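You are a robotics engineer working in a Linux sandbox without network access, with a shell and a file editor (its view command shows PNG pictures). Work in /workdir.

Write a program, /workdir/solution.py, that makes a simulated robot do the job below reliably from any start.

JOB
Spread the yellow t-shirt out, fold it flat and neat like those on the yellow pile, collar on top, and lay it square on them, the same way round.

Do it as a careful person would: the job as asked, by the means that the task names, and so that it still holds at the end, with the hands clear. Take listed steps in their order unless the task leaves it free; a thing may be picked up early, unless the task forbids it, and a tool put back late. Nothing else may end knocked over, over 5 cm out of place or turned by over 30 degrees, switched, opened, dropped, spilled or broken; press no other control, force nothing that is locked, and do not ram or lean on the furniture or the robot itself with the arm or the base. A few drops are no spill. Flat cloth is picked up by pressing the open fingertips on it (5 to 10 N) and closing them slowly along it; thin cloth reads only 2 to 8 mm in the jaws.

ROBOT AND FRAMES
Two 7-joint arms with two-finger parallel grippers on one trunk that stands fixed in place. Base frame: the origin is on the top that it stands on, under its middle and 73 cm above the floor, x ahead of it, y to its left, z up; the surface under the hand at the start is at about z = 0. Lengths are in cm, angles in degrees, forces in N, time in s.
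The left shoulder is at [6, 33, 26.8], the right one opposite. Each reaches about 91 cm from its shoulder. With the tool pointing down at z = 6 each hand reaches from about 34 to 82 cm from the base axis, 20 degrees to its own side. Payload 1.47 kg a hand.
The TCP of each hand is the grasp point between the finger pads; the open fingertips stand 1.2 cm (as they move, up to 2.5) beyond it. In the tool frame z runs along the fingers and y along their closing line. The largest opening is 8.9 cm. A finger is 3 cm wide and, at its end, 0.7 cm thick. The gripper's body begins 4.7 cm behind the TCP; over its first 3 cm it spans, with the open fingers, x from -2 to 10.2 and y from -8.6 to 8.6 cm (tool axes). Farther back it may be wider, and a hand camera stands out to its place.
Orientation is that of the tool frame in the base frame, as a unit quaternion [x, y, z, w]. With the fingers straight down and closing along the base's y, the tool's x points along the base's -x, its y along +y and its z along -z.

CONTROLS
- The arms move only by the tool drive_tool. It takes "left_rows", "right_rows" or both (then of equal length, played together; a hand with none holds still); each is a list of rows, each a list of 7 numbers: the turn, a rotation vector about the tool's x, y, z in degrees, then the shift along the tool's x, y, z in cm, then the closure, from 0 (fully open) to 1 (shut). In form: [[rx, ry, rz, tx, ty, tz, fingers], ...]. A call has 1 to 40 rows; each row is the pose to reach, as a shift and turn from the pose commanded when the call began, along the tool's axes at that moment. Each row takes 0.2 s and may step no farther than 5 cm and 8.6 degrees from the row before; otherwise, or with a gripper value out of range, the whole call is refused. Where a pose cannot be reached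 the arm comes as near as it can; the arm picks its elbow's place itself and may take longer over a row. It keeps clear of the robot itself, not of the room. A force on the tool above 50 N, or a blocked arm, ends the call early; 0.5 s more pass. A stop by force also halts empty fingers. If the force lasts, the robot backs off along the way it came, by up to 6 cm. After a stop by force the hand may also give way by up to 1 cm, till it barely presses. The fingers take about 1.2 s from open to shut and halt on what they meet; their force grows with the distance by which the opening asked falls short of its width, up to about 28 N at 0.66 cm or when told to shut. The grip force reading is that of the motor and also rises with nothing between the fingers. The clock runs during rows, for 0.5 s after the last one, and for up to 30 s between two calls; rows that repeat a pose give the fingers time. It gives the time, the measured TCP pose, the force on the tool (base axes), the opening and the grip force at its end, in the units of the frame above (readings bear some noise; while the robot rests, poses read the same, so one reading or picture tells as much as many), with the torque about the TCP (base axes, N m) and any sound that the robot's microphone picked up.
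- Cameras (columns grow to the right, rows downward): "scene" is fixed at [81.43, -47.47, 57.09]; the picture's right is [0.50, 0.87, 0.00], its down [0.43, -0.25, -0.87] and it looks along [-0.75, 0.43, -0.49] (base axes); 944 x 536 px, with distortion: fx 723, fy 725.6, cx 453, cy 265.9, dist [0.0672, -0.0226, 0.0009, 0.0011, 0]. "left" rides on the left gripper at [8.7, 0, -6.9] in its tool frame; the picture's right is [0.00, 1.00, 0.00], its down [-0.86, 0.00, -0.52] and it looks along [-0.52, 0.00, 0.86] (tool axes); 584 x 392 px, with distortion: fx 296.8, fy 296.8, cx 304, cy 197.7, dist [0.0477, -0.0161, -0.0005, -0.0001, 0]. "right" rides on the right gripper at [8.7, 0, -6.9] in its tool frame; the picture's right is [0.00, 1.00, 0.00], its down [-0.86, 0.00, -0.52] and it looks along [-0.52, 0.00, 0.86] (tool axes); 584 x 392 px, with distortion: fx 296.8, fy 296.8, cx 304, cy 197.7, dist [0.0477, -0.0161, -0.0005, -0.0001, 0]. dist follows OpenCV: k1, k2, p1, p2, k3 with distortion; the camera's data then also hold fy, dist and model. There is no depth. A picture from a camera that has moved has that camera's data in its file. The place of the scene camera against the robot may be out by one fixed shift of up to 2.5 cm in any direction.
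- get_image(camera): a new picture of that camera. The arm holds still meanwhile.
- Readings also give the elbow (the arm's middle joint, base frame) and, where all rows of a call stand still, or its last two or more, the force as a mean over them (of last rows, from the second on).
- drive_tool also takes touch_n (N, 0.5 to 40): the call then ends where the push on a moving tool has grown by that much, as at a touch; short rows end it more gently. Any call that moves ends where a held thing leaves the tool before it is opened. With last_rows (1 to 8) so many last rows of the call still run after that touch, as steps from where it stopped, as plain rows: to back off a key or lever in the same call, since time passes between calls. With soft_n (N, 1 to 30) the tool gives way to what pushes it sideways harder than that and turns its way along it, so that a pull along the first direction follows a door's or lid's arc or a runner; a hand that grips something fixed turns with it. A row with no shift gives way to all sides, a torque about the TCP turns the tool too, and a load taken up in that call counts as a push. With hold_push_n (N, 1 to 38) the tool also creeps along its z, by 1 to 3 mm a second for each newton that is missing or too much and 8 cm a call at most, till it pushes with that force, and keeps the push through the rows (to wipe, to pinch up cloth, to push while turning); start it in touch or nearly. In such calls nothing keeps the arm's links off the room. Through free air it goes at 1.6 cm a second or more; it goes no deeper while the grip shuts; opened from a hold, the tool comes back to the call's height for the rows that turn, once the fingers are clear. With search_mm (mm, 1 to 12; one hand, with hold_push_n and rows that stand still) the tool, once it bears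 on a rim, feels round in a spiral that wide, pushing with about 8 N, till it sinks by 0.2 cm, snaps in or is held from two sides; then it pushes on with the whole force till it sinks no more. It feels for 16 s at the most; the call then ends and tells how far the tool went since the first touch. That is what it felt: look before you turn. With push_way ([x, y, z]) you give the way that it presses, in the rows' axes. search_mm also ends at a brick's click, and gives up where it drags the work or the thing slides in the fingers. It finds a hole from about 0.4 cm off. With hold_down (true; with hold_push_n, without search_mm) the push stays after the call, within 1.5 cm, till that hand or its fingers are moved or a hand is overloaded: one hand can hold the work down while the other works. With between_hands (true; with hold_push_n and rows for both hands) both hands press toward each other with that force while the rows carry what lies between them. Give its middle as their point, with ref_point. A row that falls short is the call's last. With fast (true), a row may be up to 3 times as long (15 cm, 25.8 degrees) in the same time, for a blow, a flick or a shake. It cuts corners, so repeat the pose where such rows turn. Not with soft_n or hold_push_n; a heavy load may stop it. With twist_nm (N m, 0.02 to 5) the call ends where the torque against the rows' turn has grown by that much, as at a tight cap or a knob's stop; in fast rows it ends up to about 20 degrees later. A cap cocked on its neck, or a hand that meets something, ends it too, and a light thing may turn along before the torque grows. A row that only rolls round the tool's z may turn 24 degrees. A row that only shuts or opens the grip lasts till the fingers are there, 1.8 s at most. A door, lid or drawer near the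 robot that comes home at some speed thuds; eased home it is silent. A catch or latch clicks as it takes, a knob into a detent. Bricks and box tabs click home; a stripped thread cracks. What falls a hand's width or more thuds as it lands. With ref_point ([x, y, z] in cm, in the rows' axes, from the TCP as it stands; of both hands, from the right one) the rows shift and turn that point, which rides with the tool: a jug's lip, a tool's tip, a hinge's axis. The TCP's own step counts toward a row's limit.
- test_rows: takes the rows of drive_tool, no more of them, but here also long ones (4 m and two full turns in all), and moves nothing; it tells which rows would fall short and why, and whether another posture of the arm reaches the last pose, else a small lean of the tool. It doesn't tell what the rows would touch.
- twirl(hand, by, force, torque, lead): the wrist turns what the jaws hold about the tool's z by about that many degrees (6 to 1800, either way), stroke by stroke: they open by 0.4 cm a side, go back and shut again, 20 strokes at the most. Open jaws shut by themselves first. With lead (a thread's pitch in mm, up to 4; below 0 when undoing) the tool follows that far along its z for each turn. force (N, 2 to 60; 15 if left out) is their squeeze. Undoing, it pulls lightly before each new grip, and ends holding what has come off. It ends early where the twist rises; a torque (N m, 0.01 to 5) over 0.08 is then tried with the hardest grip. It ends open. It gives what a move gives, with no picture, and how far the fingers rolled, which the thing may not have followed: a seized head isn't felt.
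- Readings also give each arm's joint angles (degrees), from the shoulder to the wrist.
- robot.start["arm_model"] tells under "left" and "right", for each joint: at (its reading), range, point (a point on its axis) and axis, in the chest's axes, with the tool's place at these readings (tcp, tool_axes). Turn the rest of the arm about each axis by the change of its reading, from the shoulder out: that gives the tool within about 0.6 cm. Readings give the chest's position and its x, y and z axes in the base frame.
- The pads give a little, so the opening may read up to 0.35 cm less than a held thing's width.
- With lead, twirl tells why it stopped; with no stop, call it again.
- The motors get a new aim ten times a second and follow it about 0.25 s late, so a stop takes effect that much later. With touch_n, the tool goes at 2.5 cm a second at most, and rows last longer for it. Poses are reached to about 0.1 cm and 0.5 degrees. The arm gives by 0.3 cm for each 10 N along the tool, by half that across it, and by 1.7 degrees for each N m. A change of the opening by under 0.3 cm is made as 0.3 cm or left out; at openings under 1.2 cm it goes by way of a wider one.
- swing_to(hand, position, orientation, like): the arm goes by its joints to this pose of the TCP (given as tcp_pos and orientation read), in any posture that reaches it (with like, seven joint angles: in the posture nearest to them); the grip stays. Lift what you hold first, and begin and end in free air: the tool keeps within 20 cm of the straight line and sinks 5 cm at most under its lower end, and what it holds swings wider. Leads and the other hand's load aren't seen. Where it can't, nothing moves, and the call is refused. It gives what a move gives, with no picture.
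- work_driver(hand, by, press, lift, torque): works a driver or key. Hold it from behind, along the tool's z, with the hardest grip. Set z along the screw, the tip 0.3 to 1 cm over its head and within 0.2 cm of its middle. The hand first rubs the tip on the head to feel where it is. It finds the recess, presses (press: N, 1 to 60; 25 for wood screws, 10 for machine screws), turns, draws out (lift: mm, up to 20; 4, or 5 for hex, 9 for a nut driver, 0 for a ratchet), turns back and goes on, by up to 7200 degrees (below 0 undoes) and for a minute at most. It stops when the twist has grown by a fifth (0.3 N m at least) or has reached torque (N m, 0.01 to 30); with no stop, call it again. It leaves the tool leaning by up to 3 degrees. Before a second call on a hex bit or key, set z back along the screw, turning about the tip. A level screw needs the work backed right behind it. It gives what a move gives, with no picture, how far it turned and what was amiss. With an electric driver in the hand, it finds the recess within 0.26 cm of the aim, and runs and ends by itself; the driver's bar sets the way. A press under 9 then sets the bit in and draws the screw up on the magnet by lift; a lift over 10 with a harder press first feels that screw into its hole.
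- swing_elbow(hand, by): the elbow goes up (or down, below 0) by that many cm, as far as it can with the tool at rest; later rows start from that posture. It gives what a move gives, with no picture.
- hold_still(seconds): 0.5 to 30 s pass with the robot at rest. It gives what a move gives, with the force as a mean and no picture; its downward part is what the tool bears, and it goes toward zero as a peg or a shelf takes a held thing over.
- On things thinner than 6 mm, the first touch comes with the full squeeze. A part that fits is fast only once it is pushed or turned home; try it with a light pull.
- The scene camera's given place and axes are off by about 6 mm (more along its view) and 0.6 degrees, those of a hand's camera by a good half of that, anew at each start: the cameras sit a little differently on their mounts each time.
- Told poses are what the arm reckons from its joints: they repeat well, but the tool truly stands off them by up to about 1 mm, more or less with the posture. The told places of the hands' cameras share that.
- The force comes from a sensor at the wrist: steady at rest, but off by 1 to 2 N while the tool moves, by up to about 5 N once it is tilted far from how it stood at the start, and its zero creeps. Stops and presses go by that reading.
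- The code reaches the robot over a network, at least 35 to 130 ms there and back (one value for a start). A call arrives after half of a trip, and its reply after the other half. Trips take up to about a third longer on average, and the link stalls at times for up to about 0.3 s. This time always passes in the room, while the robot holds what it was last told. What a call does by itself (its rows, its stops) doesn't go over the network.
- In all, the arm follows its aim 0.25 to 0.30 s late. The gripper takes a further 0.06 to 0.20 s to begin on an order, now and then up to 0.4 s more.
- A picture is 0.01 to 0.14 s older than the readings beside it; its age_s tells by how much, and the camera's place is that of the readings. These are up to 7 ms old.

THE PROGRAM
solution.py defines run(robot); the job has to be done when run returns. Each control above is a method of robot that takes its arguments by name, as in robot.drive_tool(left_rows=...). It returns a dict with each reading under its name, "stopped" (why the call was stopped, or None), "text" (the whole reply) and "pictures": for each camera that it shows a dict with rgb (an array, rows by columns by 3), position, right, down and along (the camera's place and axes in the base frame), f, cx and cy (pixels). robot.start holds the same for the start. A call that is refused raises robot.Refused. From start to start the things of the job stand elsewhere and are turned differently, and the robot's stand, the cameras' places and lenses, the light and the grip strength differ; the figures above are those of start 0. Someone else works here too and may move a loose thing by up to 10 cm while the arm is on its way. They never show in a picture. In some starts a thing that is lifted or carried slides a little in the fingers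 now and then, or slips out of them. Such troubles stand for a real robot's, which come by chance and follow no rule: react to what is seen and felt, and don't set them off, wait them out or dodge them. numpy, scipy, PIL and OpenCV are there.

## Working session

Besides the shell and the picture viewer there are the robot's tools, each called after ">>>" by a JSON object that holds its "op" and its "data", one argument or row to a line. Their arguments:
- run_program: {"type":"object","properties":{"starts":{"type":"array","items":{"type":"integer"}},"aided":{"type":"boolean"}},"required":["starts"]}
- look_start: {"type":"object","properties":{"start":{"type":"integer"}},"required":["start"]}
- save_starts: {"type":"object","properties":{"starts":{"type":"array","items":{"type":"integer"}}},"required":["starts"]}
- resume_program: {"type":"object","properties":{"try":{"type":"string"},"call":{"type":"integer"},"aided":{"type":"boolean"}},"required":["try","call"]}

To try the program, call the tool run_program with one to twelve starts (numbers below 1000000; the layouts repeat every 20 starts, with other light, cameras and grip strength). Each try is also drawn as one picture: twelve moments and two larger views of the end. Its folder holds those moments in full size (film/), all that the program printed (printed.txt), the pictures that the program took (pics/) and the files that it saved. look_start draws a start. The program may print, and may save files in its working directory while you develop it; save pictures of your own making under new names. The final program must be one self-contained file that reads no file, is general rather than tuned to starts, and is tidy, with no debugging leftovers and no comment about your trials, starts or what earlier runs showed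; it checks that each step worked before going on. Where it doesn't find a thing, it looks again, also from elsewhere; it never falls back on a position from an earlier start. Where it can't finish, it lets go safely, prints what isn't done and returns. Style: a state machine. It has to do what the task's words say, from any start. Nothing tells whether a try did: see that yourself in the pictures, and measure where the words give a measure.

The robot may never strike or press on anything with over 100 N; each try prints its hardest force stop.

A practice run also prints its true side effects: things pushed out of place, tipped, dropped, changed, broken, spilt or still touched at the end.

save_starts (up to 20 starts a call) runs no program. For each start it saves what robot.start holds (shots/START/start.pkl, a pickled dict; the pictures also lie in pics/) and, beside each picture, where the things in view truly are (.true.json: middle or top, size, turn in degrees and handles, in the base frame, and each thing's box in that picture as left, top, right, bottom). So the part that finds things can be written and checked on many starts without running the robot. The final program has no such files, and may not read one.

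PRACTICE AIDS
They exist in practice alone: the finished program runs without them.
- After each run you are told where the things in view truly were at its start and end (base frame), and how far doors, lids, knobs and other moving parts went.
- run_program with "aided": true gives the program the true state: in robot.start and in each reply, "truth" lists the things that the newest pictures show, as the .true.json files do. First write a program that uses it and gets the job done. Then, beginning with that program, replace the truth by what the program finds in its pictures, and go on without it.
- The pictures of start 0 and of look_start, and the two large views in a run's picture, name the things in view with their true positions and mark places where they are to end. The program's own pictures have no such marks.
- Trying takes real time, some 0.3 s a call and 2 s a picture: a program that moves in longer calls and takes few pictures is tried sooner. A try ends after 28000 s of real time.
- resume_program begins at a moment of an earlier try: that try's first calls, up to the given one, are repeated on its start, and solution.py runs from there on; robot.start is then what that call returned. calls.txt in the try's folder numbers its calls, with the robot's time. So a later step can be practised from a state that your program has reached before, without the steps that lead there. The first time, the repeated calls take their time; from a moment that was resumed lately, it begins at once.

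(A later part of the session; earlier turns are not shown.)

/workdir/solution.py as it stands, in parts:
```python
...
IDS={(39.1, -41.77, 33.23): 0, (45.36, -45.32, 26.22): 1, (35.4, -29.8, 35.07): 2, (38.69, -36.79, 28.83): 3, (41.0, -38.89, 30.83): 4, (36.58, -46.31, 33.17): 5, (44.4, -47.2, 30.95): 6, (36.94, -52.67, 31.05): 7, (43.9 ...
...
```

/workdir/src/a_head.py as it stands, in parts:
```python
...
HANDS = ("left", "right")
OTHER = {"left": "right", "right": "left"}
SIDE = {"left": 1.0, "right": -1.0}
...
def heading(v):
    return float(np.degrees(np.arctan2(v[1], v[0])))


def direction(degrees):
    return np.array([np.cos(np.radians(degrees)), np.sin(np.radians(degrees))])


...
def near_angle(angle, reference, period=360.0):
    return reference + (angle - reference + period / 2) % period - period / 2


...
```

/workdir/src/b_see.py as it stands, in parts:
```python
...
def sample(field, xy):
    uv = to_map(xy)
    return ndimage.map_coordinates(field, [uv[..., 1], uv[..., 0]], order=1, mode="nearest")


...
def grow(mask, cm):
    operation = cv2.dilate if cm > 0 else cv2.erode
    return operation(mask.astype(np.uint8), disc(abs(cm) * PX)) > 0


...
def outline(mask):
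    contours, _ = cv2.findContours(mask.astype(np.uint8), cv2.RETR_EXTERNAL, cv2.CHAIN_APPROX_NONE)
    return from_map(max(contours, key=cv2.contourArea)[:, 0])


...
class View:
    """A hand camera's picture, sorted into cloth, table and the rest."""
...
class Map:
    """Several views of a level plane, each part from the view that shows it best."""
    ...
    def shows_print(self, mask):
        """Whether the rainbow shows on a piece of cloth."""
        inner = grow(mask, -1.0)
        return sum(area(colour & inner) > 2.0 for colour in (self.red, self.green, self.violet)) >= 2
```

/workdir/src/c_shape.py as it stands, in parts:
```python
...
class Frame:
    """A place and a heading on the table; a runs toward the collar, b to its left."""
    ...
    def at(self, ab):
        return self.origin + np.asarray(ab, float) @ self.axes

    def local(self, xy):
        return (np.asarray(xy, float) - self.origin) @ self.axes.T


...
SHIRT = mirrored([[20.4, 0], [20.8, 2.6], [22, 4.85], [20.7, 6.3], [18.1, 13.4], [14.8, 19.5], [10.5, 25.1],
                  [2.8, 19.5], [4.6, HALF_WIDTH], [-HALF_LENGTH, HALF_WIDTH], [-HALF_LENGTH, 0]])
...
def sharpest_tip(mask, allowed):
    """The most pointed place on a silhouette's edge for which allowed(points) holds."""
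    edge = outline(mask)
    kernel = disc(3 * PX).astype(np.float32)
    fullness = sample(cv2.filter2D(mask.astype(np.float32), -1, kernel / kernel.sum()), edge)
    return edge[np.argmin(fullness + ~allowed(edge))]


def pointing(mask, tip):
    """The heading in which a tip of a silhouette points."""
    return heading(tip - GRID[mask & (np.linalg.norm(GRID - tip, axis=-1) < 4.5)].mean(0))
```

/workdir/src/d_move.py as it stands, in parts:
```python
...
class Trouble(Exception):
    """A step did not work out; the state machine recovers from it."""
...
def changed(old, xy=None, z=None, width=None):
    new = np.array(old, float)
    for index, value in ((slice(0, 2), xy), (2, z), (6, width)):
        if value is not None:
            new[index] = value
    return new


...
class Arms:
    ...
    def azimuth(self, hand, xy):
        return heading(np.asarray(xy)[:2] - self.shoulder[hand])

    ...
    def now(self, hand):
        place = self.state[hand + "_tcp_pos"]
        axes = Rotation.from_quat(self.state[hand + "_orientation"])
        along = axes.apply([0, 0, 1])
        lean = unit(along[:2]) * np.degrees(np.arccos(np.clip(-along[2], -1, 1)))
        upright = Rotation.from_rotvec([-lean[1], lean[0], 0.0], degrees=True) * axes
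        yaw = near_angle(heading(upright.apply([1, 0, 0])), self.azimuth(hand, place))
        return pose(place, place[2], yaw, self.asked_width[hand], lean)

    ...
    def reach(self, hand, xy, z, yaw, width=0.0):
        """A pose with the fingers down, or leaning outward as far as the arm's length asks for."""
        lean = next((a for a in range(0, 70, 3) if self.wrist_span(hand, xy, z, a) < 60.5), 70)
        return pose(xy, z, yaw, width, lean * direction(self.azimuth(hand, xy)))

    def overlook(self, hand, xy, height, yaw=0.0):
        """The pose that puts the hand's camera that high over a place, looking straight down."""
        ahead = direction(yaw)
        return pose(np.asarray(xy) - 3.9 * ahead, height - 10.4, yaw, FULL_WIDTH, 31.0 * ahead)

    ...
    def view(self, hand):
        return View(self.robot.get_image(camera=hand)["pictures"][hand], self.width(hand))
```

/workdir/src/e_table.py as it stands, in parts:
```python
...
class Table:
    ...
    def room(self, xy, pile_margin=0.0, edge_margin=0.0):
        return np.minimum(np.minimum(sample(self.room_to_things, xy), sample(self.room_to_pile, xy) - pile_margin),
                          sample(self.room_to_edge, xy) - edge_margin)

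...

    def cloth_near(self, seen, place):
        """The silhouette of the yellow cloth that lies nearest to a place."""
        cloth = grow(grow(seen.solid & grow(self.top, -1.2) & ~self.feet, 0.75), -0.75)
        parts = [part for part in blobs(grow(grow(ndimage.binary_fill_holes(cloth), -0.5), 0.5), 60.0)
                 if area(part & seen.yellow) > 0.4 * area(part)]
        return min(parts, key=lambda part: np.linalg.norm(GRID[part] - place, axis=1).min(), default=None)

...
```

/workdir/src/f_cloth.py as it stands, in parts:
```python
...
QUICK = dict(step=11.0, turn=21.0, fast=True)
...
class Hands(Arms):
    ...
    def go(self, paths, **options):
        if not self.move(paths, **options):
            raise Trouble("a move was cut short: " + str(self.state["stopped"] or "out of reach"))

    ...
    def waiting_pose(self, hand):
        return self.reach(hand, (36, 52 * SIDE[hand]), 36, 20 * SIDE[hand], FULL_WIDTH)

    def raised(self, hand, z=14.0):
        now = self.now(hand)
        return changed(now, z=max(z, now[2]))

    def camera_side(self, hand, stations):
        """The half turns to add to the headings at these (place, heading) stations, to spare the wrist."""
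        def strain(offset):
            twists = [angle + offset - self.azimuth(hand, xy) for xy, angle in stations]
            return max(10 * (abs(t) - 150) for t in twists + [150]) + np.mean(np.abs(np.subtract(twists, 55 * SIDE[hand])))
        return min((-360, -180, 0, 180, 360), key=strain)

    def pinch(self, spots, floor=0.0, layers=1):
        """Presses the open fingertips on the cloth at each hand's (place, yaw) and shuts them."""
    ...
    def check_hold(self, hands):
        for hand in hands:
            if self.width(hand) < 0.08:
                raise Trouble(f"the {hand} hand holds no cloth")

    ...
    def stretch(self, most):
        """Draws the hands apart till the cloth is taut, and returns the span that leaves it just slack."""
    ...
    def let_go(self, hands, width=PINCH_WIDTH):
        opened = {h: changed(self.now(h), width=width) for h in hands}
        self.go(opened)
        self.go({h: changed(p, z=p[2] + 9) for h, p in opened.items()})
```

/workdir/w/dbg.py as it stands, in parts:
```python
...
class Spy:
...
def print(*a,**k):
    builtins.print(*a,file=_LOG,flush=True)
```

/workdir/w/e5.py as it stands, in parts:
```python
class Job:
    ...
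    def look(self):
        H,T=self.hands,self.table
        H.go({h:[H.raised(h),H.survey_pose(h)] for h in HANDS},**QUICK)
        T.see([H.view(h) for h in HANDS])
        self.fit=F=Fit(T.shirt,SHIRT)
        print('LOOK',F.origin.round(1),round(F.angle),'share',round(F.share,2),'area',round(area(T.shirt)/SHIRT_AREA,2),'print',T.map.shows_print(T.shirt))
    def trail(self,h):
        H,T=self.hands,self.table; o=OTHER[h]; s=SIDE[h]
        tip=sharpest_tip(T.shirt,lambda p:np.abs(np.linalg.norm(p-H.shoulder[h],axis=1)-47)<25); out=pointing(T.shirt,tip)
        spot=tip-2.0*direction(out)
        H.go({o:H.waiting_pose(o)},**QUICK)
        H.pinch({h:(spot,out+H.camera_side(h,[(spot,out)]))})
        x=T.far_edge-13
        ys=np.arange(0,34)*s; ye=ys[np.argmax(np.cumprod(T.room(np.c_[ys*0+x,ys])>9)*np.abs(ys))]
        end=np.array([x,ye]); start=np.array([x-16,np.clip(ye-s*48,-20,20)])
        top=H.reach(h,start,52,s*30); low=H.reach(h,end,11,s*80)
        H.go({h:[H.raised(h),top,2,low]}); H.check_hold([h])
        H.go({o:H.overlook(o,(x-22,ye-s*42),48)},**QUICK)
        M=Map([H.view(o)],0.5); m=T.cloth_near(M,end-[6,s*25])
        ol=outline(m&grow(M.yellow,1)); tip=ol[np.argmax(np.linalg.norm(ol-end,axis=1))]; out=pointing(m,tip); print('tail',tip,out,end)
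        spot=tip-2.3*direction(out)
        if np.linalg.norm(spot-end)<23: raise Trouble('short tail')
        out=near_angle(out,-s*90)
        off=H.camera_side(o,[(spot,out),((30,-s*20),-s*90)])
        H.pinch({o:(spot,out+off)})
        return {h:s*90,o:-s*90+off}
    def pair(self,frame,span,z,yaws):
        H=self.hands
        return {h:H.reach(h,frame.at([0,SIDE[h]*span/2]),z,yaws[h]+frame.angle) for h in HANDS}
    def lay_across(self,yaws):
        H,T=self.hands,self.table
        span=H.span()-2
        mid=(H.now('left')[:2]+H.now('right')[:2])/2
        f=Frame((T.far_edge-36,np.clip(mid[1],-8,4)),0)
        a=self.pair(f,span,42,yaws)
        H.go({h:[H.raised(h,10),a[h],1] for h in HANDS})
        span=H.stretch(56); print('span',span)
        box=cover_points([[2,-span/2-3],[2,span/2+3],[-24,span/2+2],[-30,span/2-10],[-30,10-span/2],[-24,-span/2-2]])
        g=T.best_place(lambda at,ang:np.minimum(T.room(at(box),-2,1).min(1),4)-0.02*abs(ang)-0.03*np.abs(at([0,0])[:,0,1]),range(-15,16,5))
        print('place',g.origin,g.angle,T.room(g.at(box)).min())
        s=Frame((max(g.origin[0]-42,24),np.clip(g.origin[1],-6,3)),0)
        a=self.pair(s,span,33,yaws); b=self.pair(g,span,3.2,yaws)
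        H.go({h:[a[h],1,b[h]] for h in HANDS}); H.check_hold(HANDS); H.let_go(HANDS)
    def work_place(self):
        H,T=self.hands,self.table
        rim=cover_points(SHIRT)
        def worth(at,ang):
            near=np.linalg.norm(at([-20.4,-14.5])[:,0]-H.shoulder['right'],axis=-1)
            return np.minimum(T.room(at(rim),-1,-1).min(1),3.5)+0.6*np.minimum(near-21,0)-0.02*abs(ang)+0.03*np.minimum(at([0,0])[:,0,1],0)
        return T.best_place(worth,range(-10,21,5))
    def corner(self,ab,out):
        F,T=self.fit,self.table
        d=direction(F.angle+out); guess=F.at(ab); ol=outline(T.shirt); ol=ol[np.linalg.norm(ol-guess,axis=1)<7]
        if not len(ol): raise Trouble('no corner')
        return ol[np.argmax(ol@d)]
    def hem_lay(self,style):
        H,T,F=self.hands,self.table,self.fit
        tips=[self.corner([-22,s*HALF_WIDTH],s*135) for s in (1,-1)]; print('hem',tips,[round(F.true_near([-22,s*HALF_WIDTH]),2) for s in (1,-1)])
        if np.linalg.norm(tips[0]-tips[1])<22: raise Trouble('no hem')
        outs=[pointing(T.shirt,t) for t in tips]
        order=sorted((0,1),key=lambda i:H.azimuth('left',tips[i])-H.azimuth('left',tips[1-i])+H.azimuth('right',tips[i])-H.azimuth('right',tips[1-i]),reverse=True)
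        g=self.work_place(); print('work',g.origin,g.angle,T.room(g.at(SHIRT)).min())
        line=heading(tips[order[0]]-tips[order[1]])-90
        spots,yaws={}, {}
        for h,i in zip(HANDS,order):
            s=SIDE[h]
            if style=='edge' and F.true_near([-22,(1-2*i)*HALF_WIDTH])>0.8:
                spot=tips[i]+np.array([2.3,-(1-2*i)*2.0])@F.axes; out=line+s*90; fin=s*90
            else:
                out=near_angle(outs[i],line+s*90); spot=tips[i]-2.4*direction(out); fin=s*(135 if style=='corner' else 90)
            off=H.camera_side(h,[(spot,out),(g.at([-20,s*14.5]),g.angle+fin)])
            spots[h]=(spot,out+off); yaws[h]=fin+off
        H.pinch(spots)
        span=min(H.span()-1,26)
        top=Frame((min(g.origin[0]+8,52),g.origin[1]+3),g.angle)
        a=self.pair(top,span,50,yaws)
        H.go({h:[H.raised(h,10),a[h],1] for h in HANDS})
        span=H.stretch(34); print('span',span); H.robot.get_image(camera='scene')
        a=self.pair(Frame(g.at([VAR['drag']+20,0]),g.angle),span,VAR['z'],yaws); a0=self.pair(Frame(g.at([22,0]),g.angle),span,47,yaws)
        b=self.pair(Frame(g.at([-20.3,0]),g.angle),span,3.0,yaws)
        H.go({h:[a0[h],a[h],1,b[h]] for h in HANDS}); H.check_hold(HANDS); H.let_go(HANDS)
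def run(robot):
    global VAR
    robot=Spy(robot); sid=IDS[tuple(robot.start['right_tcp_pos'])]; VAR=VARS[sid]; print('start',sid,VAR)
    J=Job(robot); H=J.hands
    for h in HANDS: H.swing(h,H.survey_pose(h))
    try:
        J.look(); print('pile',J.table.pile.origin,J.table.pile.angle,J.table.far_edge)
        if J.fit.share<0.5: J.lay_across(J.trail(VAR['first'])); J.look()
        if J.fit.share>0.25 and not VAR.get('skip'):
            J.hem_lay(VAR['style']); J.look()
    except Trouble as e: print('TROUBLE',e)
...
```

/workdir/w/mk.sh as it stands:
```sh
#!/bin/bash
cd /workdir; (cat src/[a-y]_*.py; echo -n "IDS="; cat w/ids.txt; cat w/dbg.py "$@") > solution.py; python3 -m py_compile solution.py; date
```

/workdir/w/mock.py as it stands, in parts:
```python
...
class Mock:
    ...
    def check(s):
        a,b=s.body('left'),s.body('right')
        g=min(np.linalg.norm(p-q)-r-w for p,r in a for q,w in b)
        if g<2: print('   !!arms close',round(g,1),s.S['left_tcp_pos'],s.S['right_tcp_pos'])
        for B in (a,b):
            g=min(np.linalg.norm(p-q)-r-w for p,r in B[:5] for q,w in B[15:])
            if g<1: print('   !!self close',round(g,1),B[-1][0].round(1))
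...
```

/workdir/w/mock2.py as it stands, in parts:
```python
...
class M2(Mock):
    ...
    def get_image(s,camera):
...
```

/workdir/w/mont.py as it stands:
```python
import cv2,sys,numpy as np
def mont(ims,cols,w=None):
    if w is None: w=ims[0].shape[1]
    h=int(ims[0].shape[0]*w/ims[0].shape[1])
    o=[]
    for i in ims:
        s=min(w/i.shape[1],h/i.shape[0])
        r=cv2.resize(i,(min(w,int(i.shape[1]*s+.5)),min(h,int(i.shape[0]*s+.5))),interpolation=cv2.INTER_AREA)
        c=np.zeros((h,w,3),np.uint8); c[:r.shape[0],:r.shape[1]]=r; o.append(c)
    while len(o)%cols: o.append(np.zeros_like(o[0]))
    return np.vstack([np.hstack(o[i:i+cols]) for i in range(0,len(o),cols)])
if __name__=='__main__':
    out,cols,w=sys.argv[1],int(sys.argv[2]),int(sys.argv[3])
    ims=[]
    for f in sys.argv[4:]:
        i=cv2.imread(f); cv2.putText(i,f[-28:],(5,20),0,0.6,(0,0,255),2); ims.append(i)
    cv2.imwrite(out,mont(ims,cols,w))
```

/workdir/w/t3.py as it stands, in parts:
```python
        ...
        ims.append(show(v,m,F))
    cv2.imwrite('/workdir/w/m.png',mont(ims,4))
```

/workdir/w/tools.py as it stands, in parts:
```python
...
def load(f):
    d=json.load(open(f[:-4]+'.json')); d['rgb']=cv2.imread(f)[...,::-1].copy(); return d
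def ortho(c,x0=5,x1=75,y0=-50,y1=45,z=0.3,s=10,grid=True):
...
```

```bash
cd /workdir; for s in 1 4 5 8 10 14 15; do grep -B1 TROUBLE runs/008_start$s/log.txt | cut -c1-420; done; echo; grep -v "#" runs/008_start{0,2,3}/log.txt | cut -d/ -f3- | cut -c9-200; cat > w/o.py <<'E'
from tools import *
run=sys.argv[1]; ims=[]
for a in sys.argv[3:]:
    s,k=a.split(':'); fs=[f for f in sorted(glob.glob(f'/workdir/runs/{run}_start{s}/pics/*_right.png'))]
    for i in k.split(','):
        im=ortho(View(load(fs[int(i)])),12,76,-46,34,0.3,6); cv2.putText(im,f'{s}:{os.path.basename(fs[int(i)])}',(30,35),0,.5,(0,0,255),1); ims.append(im)
cv2.imwrite('/workdir/w/m.png',mont(ims,int(sys.argv[2]),450))
E
cd w; python3 o.py 008 4 0:-1 2:-2,-1 3:-1
```

```text
  #10 drive28 t=24.8 R=138 |l [38.43, -11.17, 34.48] F[-0.4, 0.1, -0.1] w0.55 q3=36 q7=-93 |r [35.88, -51.96, 35.97] F[-0.1, -0.2, 0.0] w8.88 q3=-46 q7=18 left hand out of reach, approached as far as the arm can: row 9 (row 9: joint 6 at its end (1 is at the shoulder); short by 4.2 cm and 3.0 degrees)
TROUBLE a move was cut short: out of reach
  #14 drive4 t=35.9 R=255 |l [14.54, 24.17, 6.43] F[-0.6, 0.4, 0.7] w4.0 q3=-49 q7=-122 |r [48.98, -32.95, 10.62] F[-0.1, 0.3, -0.2] w0.44 q3=-22 q7=78 stops so far: 1, the hardest at 50 N stopped in row 3 (left hand): the force on the tool passed its limit at 50 N (the readings are from after the stop); the commanded pose is now the measured one
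TROUBLE a move was cut short: stopped in row 3 (left hand): the force on the tool passed its limit at 50 N (the readings are from after the stop); the commanded pose is now the measured one
  #7 drive7 t=18.9 R=32 |l [41.33, -11.14, 15.73] F[0.0, -0.2, 0.2] w4.03 q3=28 q7=-103 |r [36.11, -52.02, 36.26] F[-0.1, 0.3, 0.0] w8.89 q3=-46 q7=18 left hand out of reach, approached as far as the arm can: row 7 (row 7: the arm is stretched; short by 5.6 cm and 3.0 degrees)
TROUBLE a move was cut short: out of reach
  #14 drive5 t=35.9 R=258 |l [51.7, -1.94, 6.95] F[0.1, -0.2, 0.3] w4.03 q3=15 q7=-46 |r [58.77, -33.16, 10.4] F[-0.3, 0.2, -0.2] w0.43 q3=-27 q7=71 left hand out of reach, approached as far as the arm can: row 3 (row 3: joint 6 at its end (1 is at the shoulder); short by 3.2 cm and 2.0 degrees)
TROUBLE a move was cut short: out of reach
  #10 drive28 t=26.0 R=133 |l [40.48, -9.87, 35.9] F[0.6, 0.7, 0.1] w0.76 q3=35 q7=-98 |r [36.08, -52.01, 36.2] F[0.1, 0.0, 0.1] w8.88 q3=-46 q7=18 left hand out of reach, approached as far as the arm can: row 9 (row 9: joint 6 at its end (1 is at the shoulder); short by 2.8 cm and 2.0 degrees)
TROUBLE a move was cut short: out of reach
  #16 drive12 t=40.5 R=317 |l [38.54, 4.06, 36.66] F[-0.3, -0.2, -0.2] w0.41 q3=11 q7=-44 |r [39.24, -20.79, 38.43] F[-0.3, -0.2, -1.3] w0.48 q3=-8 q7=113 left hand out of reach, approached as far as the arm can: row 10 (row 10: joint 5, 6 at its end (1 is at the shoulder); short by 1.1 cm and 0.0 degrees)
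TROUBLE a move was cut short: out of reach
  #10 drive28 t=24.6 R=108 |l [40.83, -10.4, 33.56] F[0.4, 0.4, -0.6] w0.68 q3=32 q7=-101 |r [36.07, -51.89, 35.73] F[-0.3, 0.3, 0.2] w8.87 q3=-47 q7=18 left hand out of reach, approached as far as the arm can: row 8 (row 8: joint 6 at its end (1 is at the shoulder); short by 1.0 cm and 1.0 degrees)
TROUBLE a move was cut short: out of reach

start 0 {'first': 'right', 'style': 'corner', 'drag': 10, 'z': 36}
LOOK [ 43.7 -14.5] 51 share 0.17 area 0.22 print False
pile [30.43448599 26.74838496] 9.070109958416054 72.25
tail [42.75  5.75] 108.28469799728781 [ 59.25 -32.  ]
span 44.613916369324514
place [65. -9.] 0.0 2.8141675
LOOK [67.8 -9.2] 77 share 0.33 area 0.56 print False
TROUBLE no corner
start 2 {'first': 'right', 'style': 'edge', 'drag': 10, 'z': 36}
LOOK [ 22.8 -23.2] -4 share 0.19 area 0.22 print False
pile [27.99366013 24.32201003] 21.191022191276204 71.5
tail [49.25 -2.25] 110.99694286167033 [ 58.5 -33. ]
span 37.30336074416534
place [64. -5.] 0.0 2.120995
LOOK [ 64.7 -10.1] -68 share 0.28 area 0.51 print False
hem [array([65.75, 15.  ]), array([43.25,  1.  ])] [0.0, 0.2]
work [47. -7.] 0.0 2.625
span 24.93318674396935
LOOK [45.1 -6.4] -3 share 0.36 area 0.72 print False
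start 3 {'first': 'left', 'style': 'edge', 'drag': 10, 'z': 36}
LOOK [43.9 -7.5] 51 share 0.17 area 0.21 print False
pile [28.37683763 19.99548819] -3.9931058618766144 72.0
tail [47.  6.] -129.66250773935272 [59. 31.]
span 33.75147174868243
place [65. -8.] 0.0 2.5723894
LOOK [70.6 -4.1] -157 share 0.24 area 0.41 print False
```

View /workdir/w/m.png

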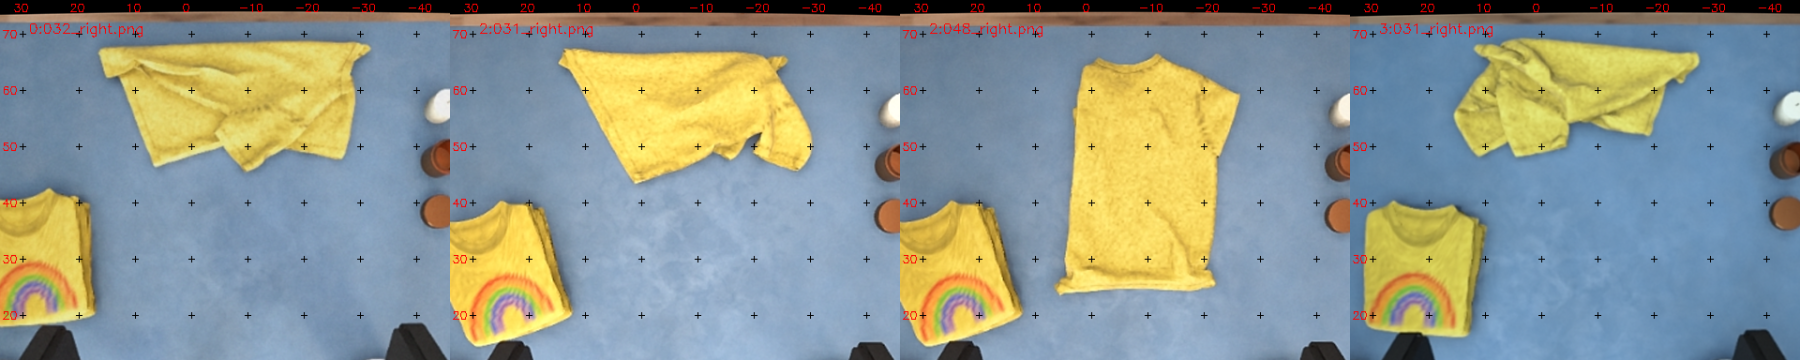

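```bash
cd /workdir; grep -E "swing|drive" runs/008_start1/log.txt | cut -c1-170; grep -E "tail|#1[0-4]" runs/008_start4/log.txt | cut -c1-170; tail -16 runs/008_start2/log.txt | cut -c1-200;  head -c 600 runs/008_start1/calls.txt; ls runs/008_start2/pics/*scene.png runs/008_start2/film
```

```text
  #1 swing0 t=4.9 R=6 |l [27.14, 26.01, 55.55] F[0.2, 0.1, -0.1] w8.88 q3=4 q7=-154 |r [45.36, -45.31, 26.22] F[0.0, 0.0, 0.0] w8.88 q3=50 q7=149
  #2 swing0 t=8.0 R=11 |l [27.14, 26.01, 55.57] F[-0.1, -0.1, 0.0] w8.88 q3=4 q7=-154 |r [27.07, -8.01, 55.57] F[0.2, 0.0, -0.5] w8.88 q3=16 q7=53
  #3 drive2 t=8.9 R=13 |l [27.04, 26.01, 55.67] F[0.0, -0.2, 0.0] w8.88 q3=5 q7=-154 |r [27.09, -8.03, 55.63] F[0.3, -0.1, -0.4] w8.88 q3=16 q7=53
  #6 drive5 t=15.0 R=29 |l [27.05, 25.99, 55.65] F[0.0, 0.1, 0.2] w8.88 q3=5 q7=-154 |r [35.81, -52.0, 35.91] F[0.0, 0.5, 0.3] w8.88 q3=-47 q7=18
  #7 drive7 t=17.8 R=34 |l [38.54, -5.97, 11.97] F[-0.1, 0.1, 0.3] w4.01 q3=30 q7=-97 |r [35.88, -51.96, 35.97] F[-0.1, -0.1, -0.1] w8.88 q3=-46 q7=18
  #8 drive4 t=19.2 R=46 |l [38.73, -6.16, 2.94] F[-0.1, 2.1, 11.9] w4.08 q3=29 q7=-94 |r [35.87, -51.96, 35.98] F[0.0, 0.0, 0.0] w8.88 q3=-46 q7=18
  #9 drive1 t=21.4 R=83 |l [38.75, -6.22, 3.03] F[-0.4, 1.4, 13.6] w0.67 q3=27 q7=-96 |r [35.87, -51.96, 35.98] F[-0.1, 0.1, -0.1] w8.88 q3=-46 q7=18
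  #10 drive28 t=24.8 R=138 |l [38.43, -11.17, 34.48] F[-0.4, 0.1, -0.1] w0.55 q3=36 q7=-93 |r [35.88, -51.96, 35.97] F[-0.1, -0.2, 0.0] w8.88 q3=-46 q7=18 left hand out o
  #10 drive29 t=28.3 R=168 |l [36.01, 52.06, 36.19] F[-0.2, 0.1, -0.1] w8.88 q3=-83 q7=-159 |r [48.97, -33.04, 10.63] F[-0.1, 0.2, -0.1] w0.44 q3=-22 q7=78
  #11 drive5 t=29.9 R=190 |l [22.97, 8.89, 37.47] F[0.1, 0.1, -0.2] w8.88 q3=17 q7=-98 |r [48.98, -32.93, 10.63] F[0.0, 0.1, 0.1] w0.44 q3=-22 q7=78
  #12 pic left own [[29.9, 5.0, 1.1], [40.2, 5.3, 0.2], [44.2, -21.3, 0.1], [39.1, -17.3, 0.1]] neck [48.0, -30.9, 8.2] open 0.37 top 10.2
tail [13. 26.] 126.98206887913106 [ 49. -33.]
  #13 drive4 t=34.4 R=239 |l [14.62, 24.16, 11.86] F[-0.3, 0.2, -0.2] w3.96 q3=-42 q7=-120 |r [48.98, -32.95, 10.62] F[0.1, 0.4, 0.1] w0.44 q3=-22 q7=78
  #14 drive4 t=35.9 R=255 |l [14.54, 24.17, 6.43] F[-0.6, 0.4, 0.7] w4.0 q3=-49 q7=-122 |r [48.98, -32.95, 10.62] F[-0.1, 0.3, -0.2] w0.44 q3=-22 q7=78 stops so far: 1, t
hem [array([65.75, 15.  ]), array([43.25,  1.  ])] [0.0, 0.2]
work [47. -7.] 0.0 2.625
  #24 drive7 t=66.1 R=410 |l [65.07, 12.78, 12.02] F[-0.4, 0.2, 0.0] w4.01 q3=-10 q7=90 |r [45.36, 0.4, 12.1] F[0.2, -0.1, 0.0] w4.01 q3=-1 q7=56
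  #25 drive4 t=67.5 R=416 |l [65.19, 12.61, 2.48] F[0.0, -0.5, 2.5] w4.05 q3=-9 q7=90 |r [45.71, 0.33, 2.64] F[-0.3, -0.5, 5.8] w4.05 q3=-3 q7=55
  #26 drive1 t=73.2 R=463 |l [65.15, 12.61, 2.52] F[-1.9, -0.5, 4.6] w0.61 q3=-9 q7=89 |r [45.81, 0.4, 2.73] F[1.0, 0.7, 6.3] w0.51 q3=-3 q7=55
  #27 drive17 t=77.7 R=504 |l [52.16, 6.91, 49.78] F[0.0, 0.2, -0.2] w0.51 q3=-8 q7=119 |r [52.24, -14.86, 49.54] F[0.1, -0.1, -0.1] w0.37 q3=-6 q7=-69
  #28 drive16 t=79.8 R=524 |l [52.02, 8.98, 49.89] F[-0.2, -3.0, -0.2] w0.51 q3=-9 q7=117 |r [52.24, -16.75, 49.55] F[0.3, 2.8, 0.0] w0.37 q3=-7 q7=-71 stopped in row 8 (left hand): the force on the t
span 24.93318674396935
  #29 pic scene own [[52.3, -18.9, 48.0], [52.4, 9.6, 47.4], [48.6, 6.6, 17.9], [51.3, -18.0, 15.2]] neck [55.5, -2.0, 9.9] open 0.11 top 50.5
  #30 drive21 t=85.0 R=581 |l [26.61, 5.62, 3.09] F[0.2, -1.9, 0.4] w0.48 q3=3 q7=143 |r [26.83, -19.85, 3.03] F[0.8, 2.1, 1.9] w0.37 q3=-1 q7=-56
  #31 drive1 t=86.4 R=598 |l [26.61, 5.62, 3.09] F[-0.3, 0.2, 0.2] w4.01 q3=3 q7=143 |r [26.9, -19.92, 2.92] F[0.2, -0.1, 0.5] w4.05 q3=-1 q7=-56
  #32 drive2 t=88.2 R=608 |l [26.58, 5.58, 12.12] F[-0.2, 0.0, 0.3] w4.01 q3=0 q7=143 |r [26.79, -19.78, 11.97] F[0.0, -0.2, 0.2] w4.05 q3=-1 q7=-56
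  #33 drive6 t=90.2 R=611 |l [27.09, 25.9, 55.63] F[-0.1, 0.1, 0.3] w8.87 q3=-5 q7=50 |r [27.13, -7.94, 55.64] F[0.1, -0.5, 0.3] w8.87 q3=32 q7=32
  #34 pic left own [[26.0, -21.8, 0.7], [25.4, 6.0, 0.2], [57.7, 2.3, 0.1], [59.4, -21.9, 0.3]] neck [64.8, -6.3, 0.2] open 0.69 top 3.2
  #35 pic right own [[26.0, -21.8, 0.7], [25.4, 6.0, 0.2], [57.7, 2.3, 0.1], [59.4, -21.9, 0.3]] neck [64.8, -6.3, 0.2] open 0.69 top 3.2
LOOK [45.1 -6.4] -3 share 0.36 area 0.72 print False
1 4.9 s swing_to
2 8.0 s swing_to
3 8.9 s drive_tool
4 9.0 s get_image
5 9.1 s get_image
6 15.0 s drive_tool
7 17.8 s drive_tool
8 19.2 s drive_tool
9 21.4 s drive_tool
10 24.8 s drive_tool
runs/008_start2/pics/000_scene.png
runs/008_start2/pics/040_scene.png

runs/008_start2/film:
00_0s.png
01_9s.png
02_21s.png
03_28s.png
04_33s.png
05_51s.png
06_57s.png
07_73s.png
08_80s.png
09_80s.png
10_90s.png
11_91s.png
```

View /workdir/runs/008_start2/film.png

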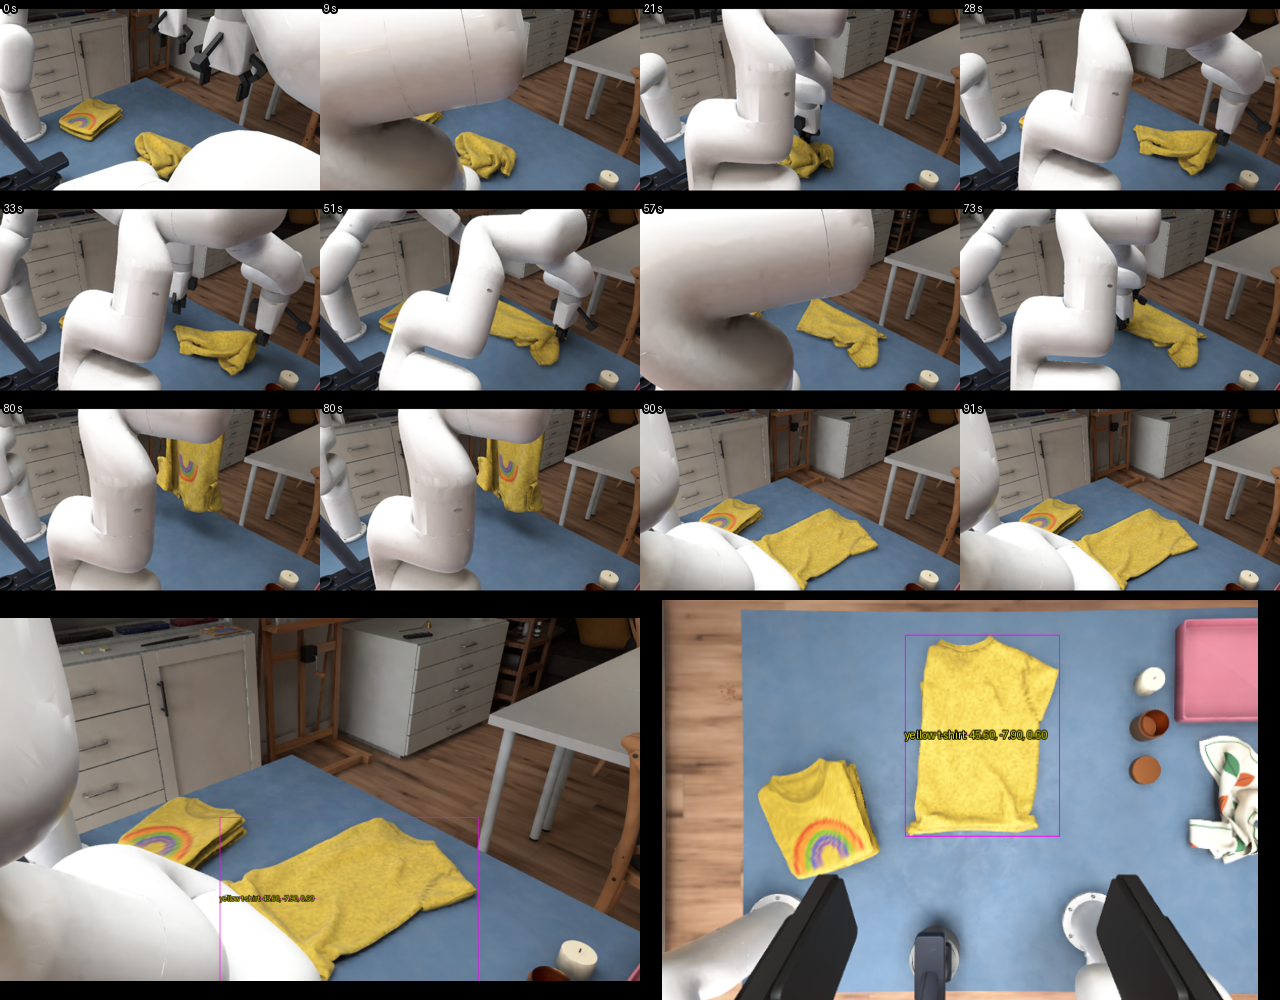

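```bash
cd /workdir/w; python3 - <<'E'
import pickle
for s in range(20):
    d=pickle.load(open(f'/workdir/shots/{s}/start.pkl','rb')); print(s,[int(a) for a in d['left_joint angles']],[int(a) for a in d['right_joint angles']],[int(a) for a in d['left_tcp_pos']+d['right_tcp_pos']]) if s%3==0 else 0
s=open('../src/d_move.py').read()
s=s.replace('''        yaw = near_angle(heading(upright.apply([1, 0, 0])), self.azimuth(hand, place))
''','''        twist = -self.joint_sign[hand] * self.state[hand + "_joint angles"][6]
        yaw = near_angle(heading(upright.apply([1, 0, 0])), self.azimuth(hand, place) + twist)
''')
open('../src/d_move.py','w').write(s)
s=open('../src/e_table.py').read()
s=s.replace('''    def cloth_near(self, seen, place):
        """The silhouette of the yellow cloth that lies nearest to a place."""
        cloth = grow(grow(seen.solid & grow(self.top, -1.2) & ~self.feet, 0.75), -0.75)
''','''    def cloth_near(self, seen, place, without=False):
        """The silhouette of the yellow cloth that lies nearest to a place."""
        cloth = grow(grow(seen.solid & grow(self.top, -1.2) & ~(self.feet | without), 0.75), -0.75)
''')
open('../src/e_table.py','w').write(s)
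E
python3 mont.py m.png 5 360 /workdir/shots/{0..19}/pics/000_scene.png
cat > e6.py <<'E'
exec(open('/workdir/w/e5.py').read().split('def run(')[0]) if 0 else None
E
python3 - <<'E'
s=open('/workdir/w/e5.py').read()
head=s[:s.index("    def trail(")]
rest=s[s.index("    def pair("):s.index("    def hem_lay(")]
rest=rest.replace('''        span=H.stretch(56); print('span',span)
''','''        span=H.stretch(56); print('span',span)
        if VAR['shake']:
            P=lambda dx,sp,z:self.pair(Frame(f.at([dx,0]),0),sp,z,yaws)
            a,b=P(0,span-1,40),P(8,span-3,49)
            H.go({h:[a[h],b[h],a[h],b[h],a[h],b[h],a[h],2] for h in HANDS},step=14.5,turn=25,fast=True)
            span=H.stretch(56); print('span',span)
        H.robot.get_image(camera='scene')
''').replace("H.check_hold(HANDS); H.let_go(HANDS)","H.check_hold(HANDS); H.let_go(HANDS); self.line=g,span")
new='''    def take_tip(self,h):
        H,T=self.hands,self.table; o=OTHER[h]
        tip=sharpest_tip(T.shirt,lambda p:np.abs(np.linalg.norm(p-H.shoulder[h],axis=1)-47)<25); out=pointing(T.shirt,tip)
        spot=tip-1.8*direction(out)
        H.go({o:H.waiting_pose(o)},**QUICK)
        H.pinch({h:(spot,out+H.camera_side(h,[(spot,out)]))},layers=2)
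    def trail(self,h):
        H,T=self.hands,self.table; o=OTHER[h]; s=SIDE[h]
        x=T.far_edge-13
        ys=np.arange(0,38)*s; ye=ys[np.argmax(np.cumprod(sample(T.room_to_things,np.c_[ys*0+x,ys])>9)*np.abs(ys))]
        end=np.array([x,ye]); start=np.array([min(x-3,50),np.clip(ye-s*52,-17,17)])
        top=H.reach(h,start,54,s*30); low=H.reach(h,end,10,s*80)
        H.go({h:[H.raised(h),top,2,low],o:[H.raised(o,22),H.waiting_pose(o)]}); H.check_hold([h])
        H.go({o:H.overlook(o,(x-17,ye-s*44),48)},**QUICK)
        M=Map([H.view(o)],0.5); m=T.cloth_near(M,end-[4,s*25],T.room_to_pile<1.5)
        ol=outline(m&grow(M.yellow,1)); tip=ol[np.argmax(np.linalg.norm(ol-end,axis=1))]; out=pointing(m,tip); print('tail',tip,round(out),end)
        spot=tip-2.2*direction(out)
        if np.linalg.norm(spot-end)<23: raise Trouble('short tail')
        out=near_angle(out,-s*90)
        off=H.camera_side(o,[(spot,out),((30,-s*20),-s*90)])
        H.pinch({o:(spot,out+off)})
        return {h:s*90,o:-s*90+off}
'''
side='''    def side_lay(self,sleeve,hem):
        H,T=self.hands,self.table
        g=self.work_place(); print('work',g.origin,g.angle,T.room(g.at(SHIRT)).min())
        tips={'right':sleeve,'left':hem}; line=heading(hem-sleeve)-90
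        goal={'right':g.at([10.0,-23.0]),'left':g.at([-20.4,-14.5])}; fin={'right':g.angle-80,'left':g.angle+225}
        endline=near_angle(heading(goal['left']-goal['right'])-90,90)
        spots,yaws,offs={}, {},{}
        for h in HANDS:
            out=near_angle(pointing(T.shirt,tips[h]),line+SIDE[h]*90); spot=tips[h]-2.2*direction(out)
            offs[h]=H.camera_side(h,[(spot,out),(goal[h],fin[h])]); spots[h]=(spot,out+offs[h]); yaws[h]=fin[h]+offs[h]
        print('side',spots,yaws,line)
        H.pinch(spots)
        span=min(H.span()-1,29)
        mid=Frame((44,g.origin[1]+10),40)
        a=self.pair(mid,span,51,{h:SIDE[h]*90+offs[h] for h in HANDS})
        for h in HANDS: a[h][3]=(spots[h][1]+yaws[h])/2
        H.go({h:[H.raised(h,10),a[h],1] for h in HANDS})
        span=H.stretch(VAR['cap']); print('span',span); H.robot.get_image(camera='scene')
        centre=(goal['left']+goal['right'])/2
        b=self.pair(Frame(centre,endline),span,3.0,{h:yaws[h]-endline for h in HANDS})
        a=self.pair(Frame(centre+[0,47],endline+8),span,45,{h:yaws[h]-endline-8 for h in HANDS})
        a['right']=H.reach('right',a['right'][:2],45+VAR['tilt']/2,a['right'][3]); a['left'][2]-=VAR['tilt']/2
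        a0={h:changed(a[h],z=a[h][2]+4) for h in HANDS}
        H.go({h:[a0[h],1,a[h],b[h]] for h in HANDS}); H.check_hold(HANDS); H.let_go(HANDS)
def run(robot):
    global VAR
    robot=Spy(robot); sid=IDS[tuple(robot.start['right_tcp_pos'])]; VAR=VARS[sid]; print('start',sid,VAR)
    J=Job(robot); H=J.hands; T=J.table
    try:
        J.look()
        J.take_tip('right'); J.trail('right'); H.let_go(['right'])
        J.lay_across(J.trail('left')); J.look()
        g,span=J.line; ol=outline(T.shirt); L=g.local(ol)
        apex=ol[np.argmin(L[:,0])]; A=ol[np.argmax(L@[.5,.87])]; print('apex',apex,A)
        if not 24<np.linalg.norm(apex-A)<40: raise Trouble('no side')
        J.side_lay(apex,A); J.look()
        F=J.fit
        if F.share>.4:
            s=1 if T.map.shows_print(T.shirt) else -1
            J.side_lay(J.corner([10.5,s*25.1],s*80),J.corner([-22,s*16.15],s*135)); J.look()
    except Trouble as e: print('TROUBLE',e)
V=lambda s,c,t:dict(shake=s,cap=c,tilt=t)
VARS={0:V(1,33,4),1:V(1,36,4),2:V(0,33,0),3:V(1,36,0),4:V(1,33,4),5:V(0,36,8),11:V(1,33,8),14:V(1,36,4)}
'''
open('/workdir/w/e6.py','w').write(head+new+rest+side)
E
./mk.sh w/e6.py; python3 mock2.py 0 4 2>&1 | uniq | cut -c1-200| awk '/!!/{n++; if(n>25) next} {print}' | tail -70
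```

```text
0 [35, 12, 7, 92, -1, 75, -137] [-60, -33, 33, 124, 17, 84, 147] [46, -3, 28, 39, -41, 33]
3 [29, 12, 14, 92, -3, 75, -135] [-55, -38, 36, 133, 22, 80, 151] [46, -3, 28, 38, -36, 28]
6 [35, -4, 19, 98, 1, 85, -125] [-70, -19, 42, 117, 13, 77, 147] [31, -4, 36, 44, -47, 30]
9 [30, 9, 10, 87, -1, 82, -138] [-50, -37, 26, 128, 16, 86, 150] [46, -1, 33, 36, -39, 33]
12 [25, 11, 17, 95, -3, 74, -136] [-61, -12, 43, 111, 8, 77, 159] [46, -1, 28, 48, -42, 31]
15 [23, 4, 13, 99, -1, 76, -142] [72, -46, -39, 123, -27, 95, -139] [46, 2, 30, 37, -27, 34]
18 [44, 4, 4, 96, 0, 78, -130] [-63, -23, 27, 120, 10, 81, 140] [38, -4, 31, 38, -50, 33]
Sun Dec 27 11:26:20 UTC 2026
start 0 {'shake': 1, 'cap': 33, 'tilt': 4}
LOOK [37.5 -6.3] 91 share 0.19 area 0.18 print True
   grip right [20.  5.] 3
tail [57. 14.] 85 [ 59. -32.]
   grip left [-20. -13.] 2
tail [ 53.   -11.75] -84 [59. 37.]
   grip right [10. 23.] 5
span 46.400000000000006
span 46.120000000000005
place [ 65. -10.] 0.0 2.6634502
LOOK [ 60.7 -10.8] -128 share 0.52 area 0.61 print True
apex [34.75 -4.  ] [63.75 14.75]
work [47. -3.] 0.0 2.5734496
side {'left': (array([62.60929273, 12.86883363]), -121.23190954851697), 'right': (array([36.64745062, -5.1134097 ]), -30.404089073913184)} {'left': 45.0, 'right': 100.0} -57.11524180245787
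   grip left [-20. -16.] 2
   grip right [ 10. -23.] 3
span 29.012265931995174
LOOK [43.7 -2.2] 1 share 0.78 area 0.96 print True
work [47. -3.] 0.0 2.5734496
side {'left': (array([23.0725353 ,  9.76778042]), -214.06270043667794), 'right': (array([54.00083818, 18.93148445]), -109.90905212441601)} {'left': 225.0, 'right': 100.0} -253.37924308610795
   grip left [-20.  13.] 3
   grip right [10. 25.] 3
span 32.19270222337055
   !!unreachable left [26.  11.4 28.7] 1.4 [-123. -114.    1.  117.   33.  176.  135.]
   !!unreachable left [26.   8.2 25.9] 6.3 [-120. -114.   -1.  120.   49.  176.  155.]
   !!unreachable left [26.1  5.  23. ] 13.3 [-121. -114.   -7.  123.   69.  176.  173.]
   !!unreachable left [26.1  1.8 20.1] 24.8 [ -91. -114.   15.  133.   90.  162.  173.]
   !!unreachable left [26.1 -1.4 17.3] 19.0 [ -59. -114.   49.  129.   89.  136.  173.]
   !!unreachable left [26.2 -4.6 14.4] 19.8 [ -53. -112.   58.  126.   92.  128.  173.]
   !!unreachable left [26.2 -7.8 11.6] 21.6 [ -50. -108.   66.  122.   93.  120.  173.]
   !!unreachable left [ 26.2 -11.    8.7] 23.0 [ -49. -104.   72.  117.   95.  112.  173.]
   !!unreachable left [ 26.3 -14.2   5.9] 24.3 [ -49. -100.   78.  112.   95.  105.  173.]
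   !!unreachable left [ 26.3 -17.4   3. ] 25.5 [-51. -98.  83. 105.  96.  99. 173.]
   !!unreachable left [ 26.3 -17.4   3. ] 25.5 [-51. -98.  83. 105.  96.  98. 173.]
   !!unreachable left [ 26.3 -17.4   7.5] 25.5 [-53. -98.  76. 104.  95. 105. 173.]
   !!unreachable left [ 26.3 -17.4  12. ] 25.5 [-56. -99.  69. 102.  94. 112. 173.]
   !!unreachable left [ 26.3 -17.4  14. ] 25.5 [-57. -99.  66. 101.  94. 115. 173.]
   !!unreachable left [ 26.4 -13.5  17.8] 16.9 [ -59. -105.   55.  108.   94.  124.  173.]
   !!unreachable left [26.4 -9.5 21.6] 8.1 [ -64. -111.   43.  113.   94.  134.  173.]
   !!unreachable left [26.5 -5.6 25.3] 5.0 [ -83. -114.   20.  117.  100.  153.  170.]
   !!unreachable left [26.6 -1.6 29.1] 3.5 [ -97. -114.    6.  118.   96.  163.  139.]
LOOK [44.6 -3.5] 2 share 0.95 area 0.99 print False
clock 89.2
start 4 {'shake': 1, 'cap': 33, 'tilt': 4}
LOOK [35.   0.6] 90 share 0.19 area 0.18 print True
   grip right [20.  5.] 3
tail [55.5  13.75] 64 [ 49. -32.]
   grip left [-20. -13.] 1
tail [ 37.75 -11.  ] -133 [49. 37.]
   grip right [10. 23.] 3
span 45.980000000000004
span 45.760000000000005
place [ 58. -13.] 0.0 -0.55422413
LOOK [ 49.5 -11.5] -137 share 0.59 area 0.69 print False
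apex [25.   -0.75] [56.5  11.25]
work [ 38. -17.] 20.0 1.7929647
side {'left': (array([54.98577908,  9.65402537]), -133.49428623141216), 'right': (array([26.80478357, -2.00807642]), -34.87953669675784)} {'left': 65.0, 'right': 120.0} -69.14554196042165
   grip left [-18. -14.] 2
   grip right [ 10. -23.] 3
span 29.012265931995174
LOOK [ 37.3 -17.3] 17 share 0.6 area 0.8 print True
TROUBLE no corner
clock 62.5
```

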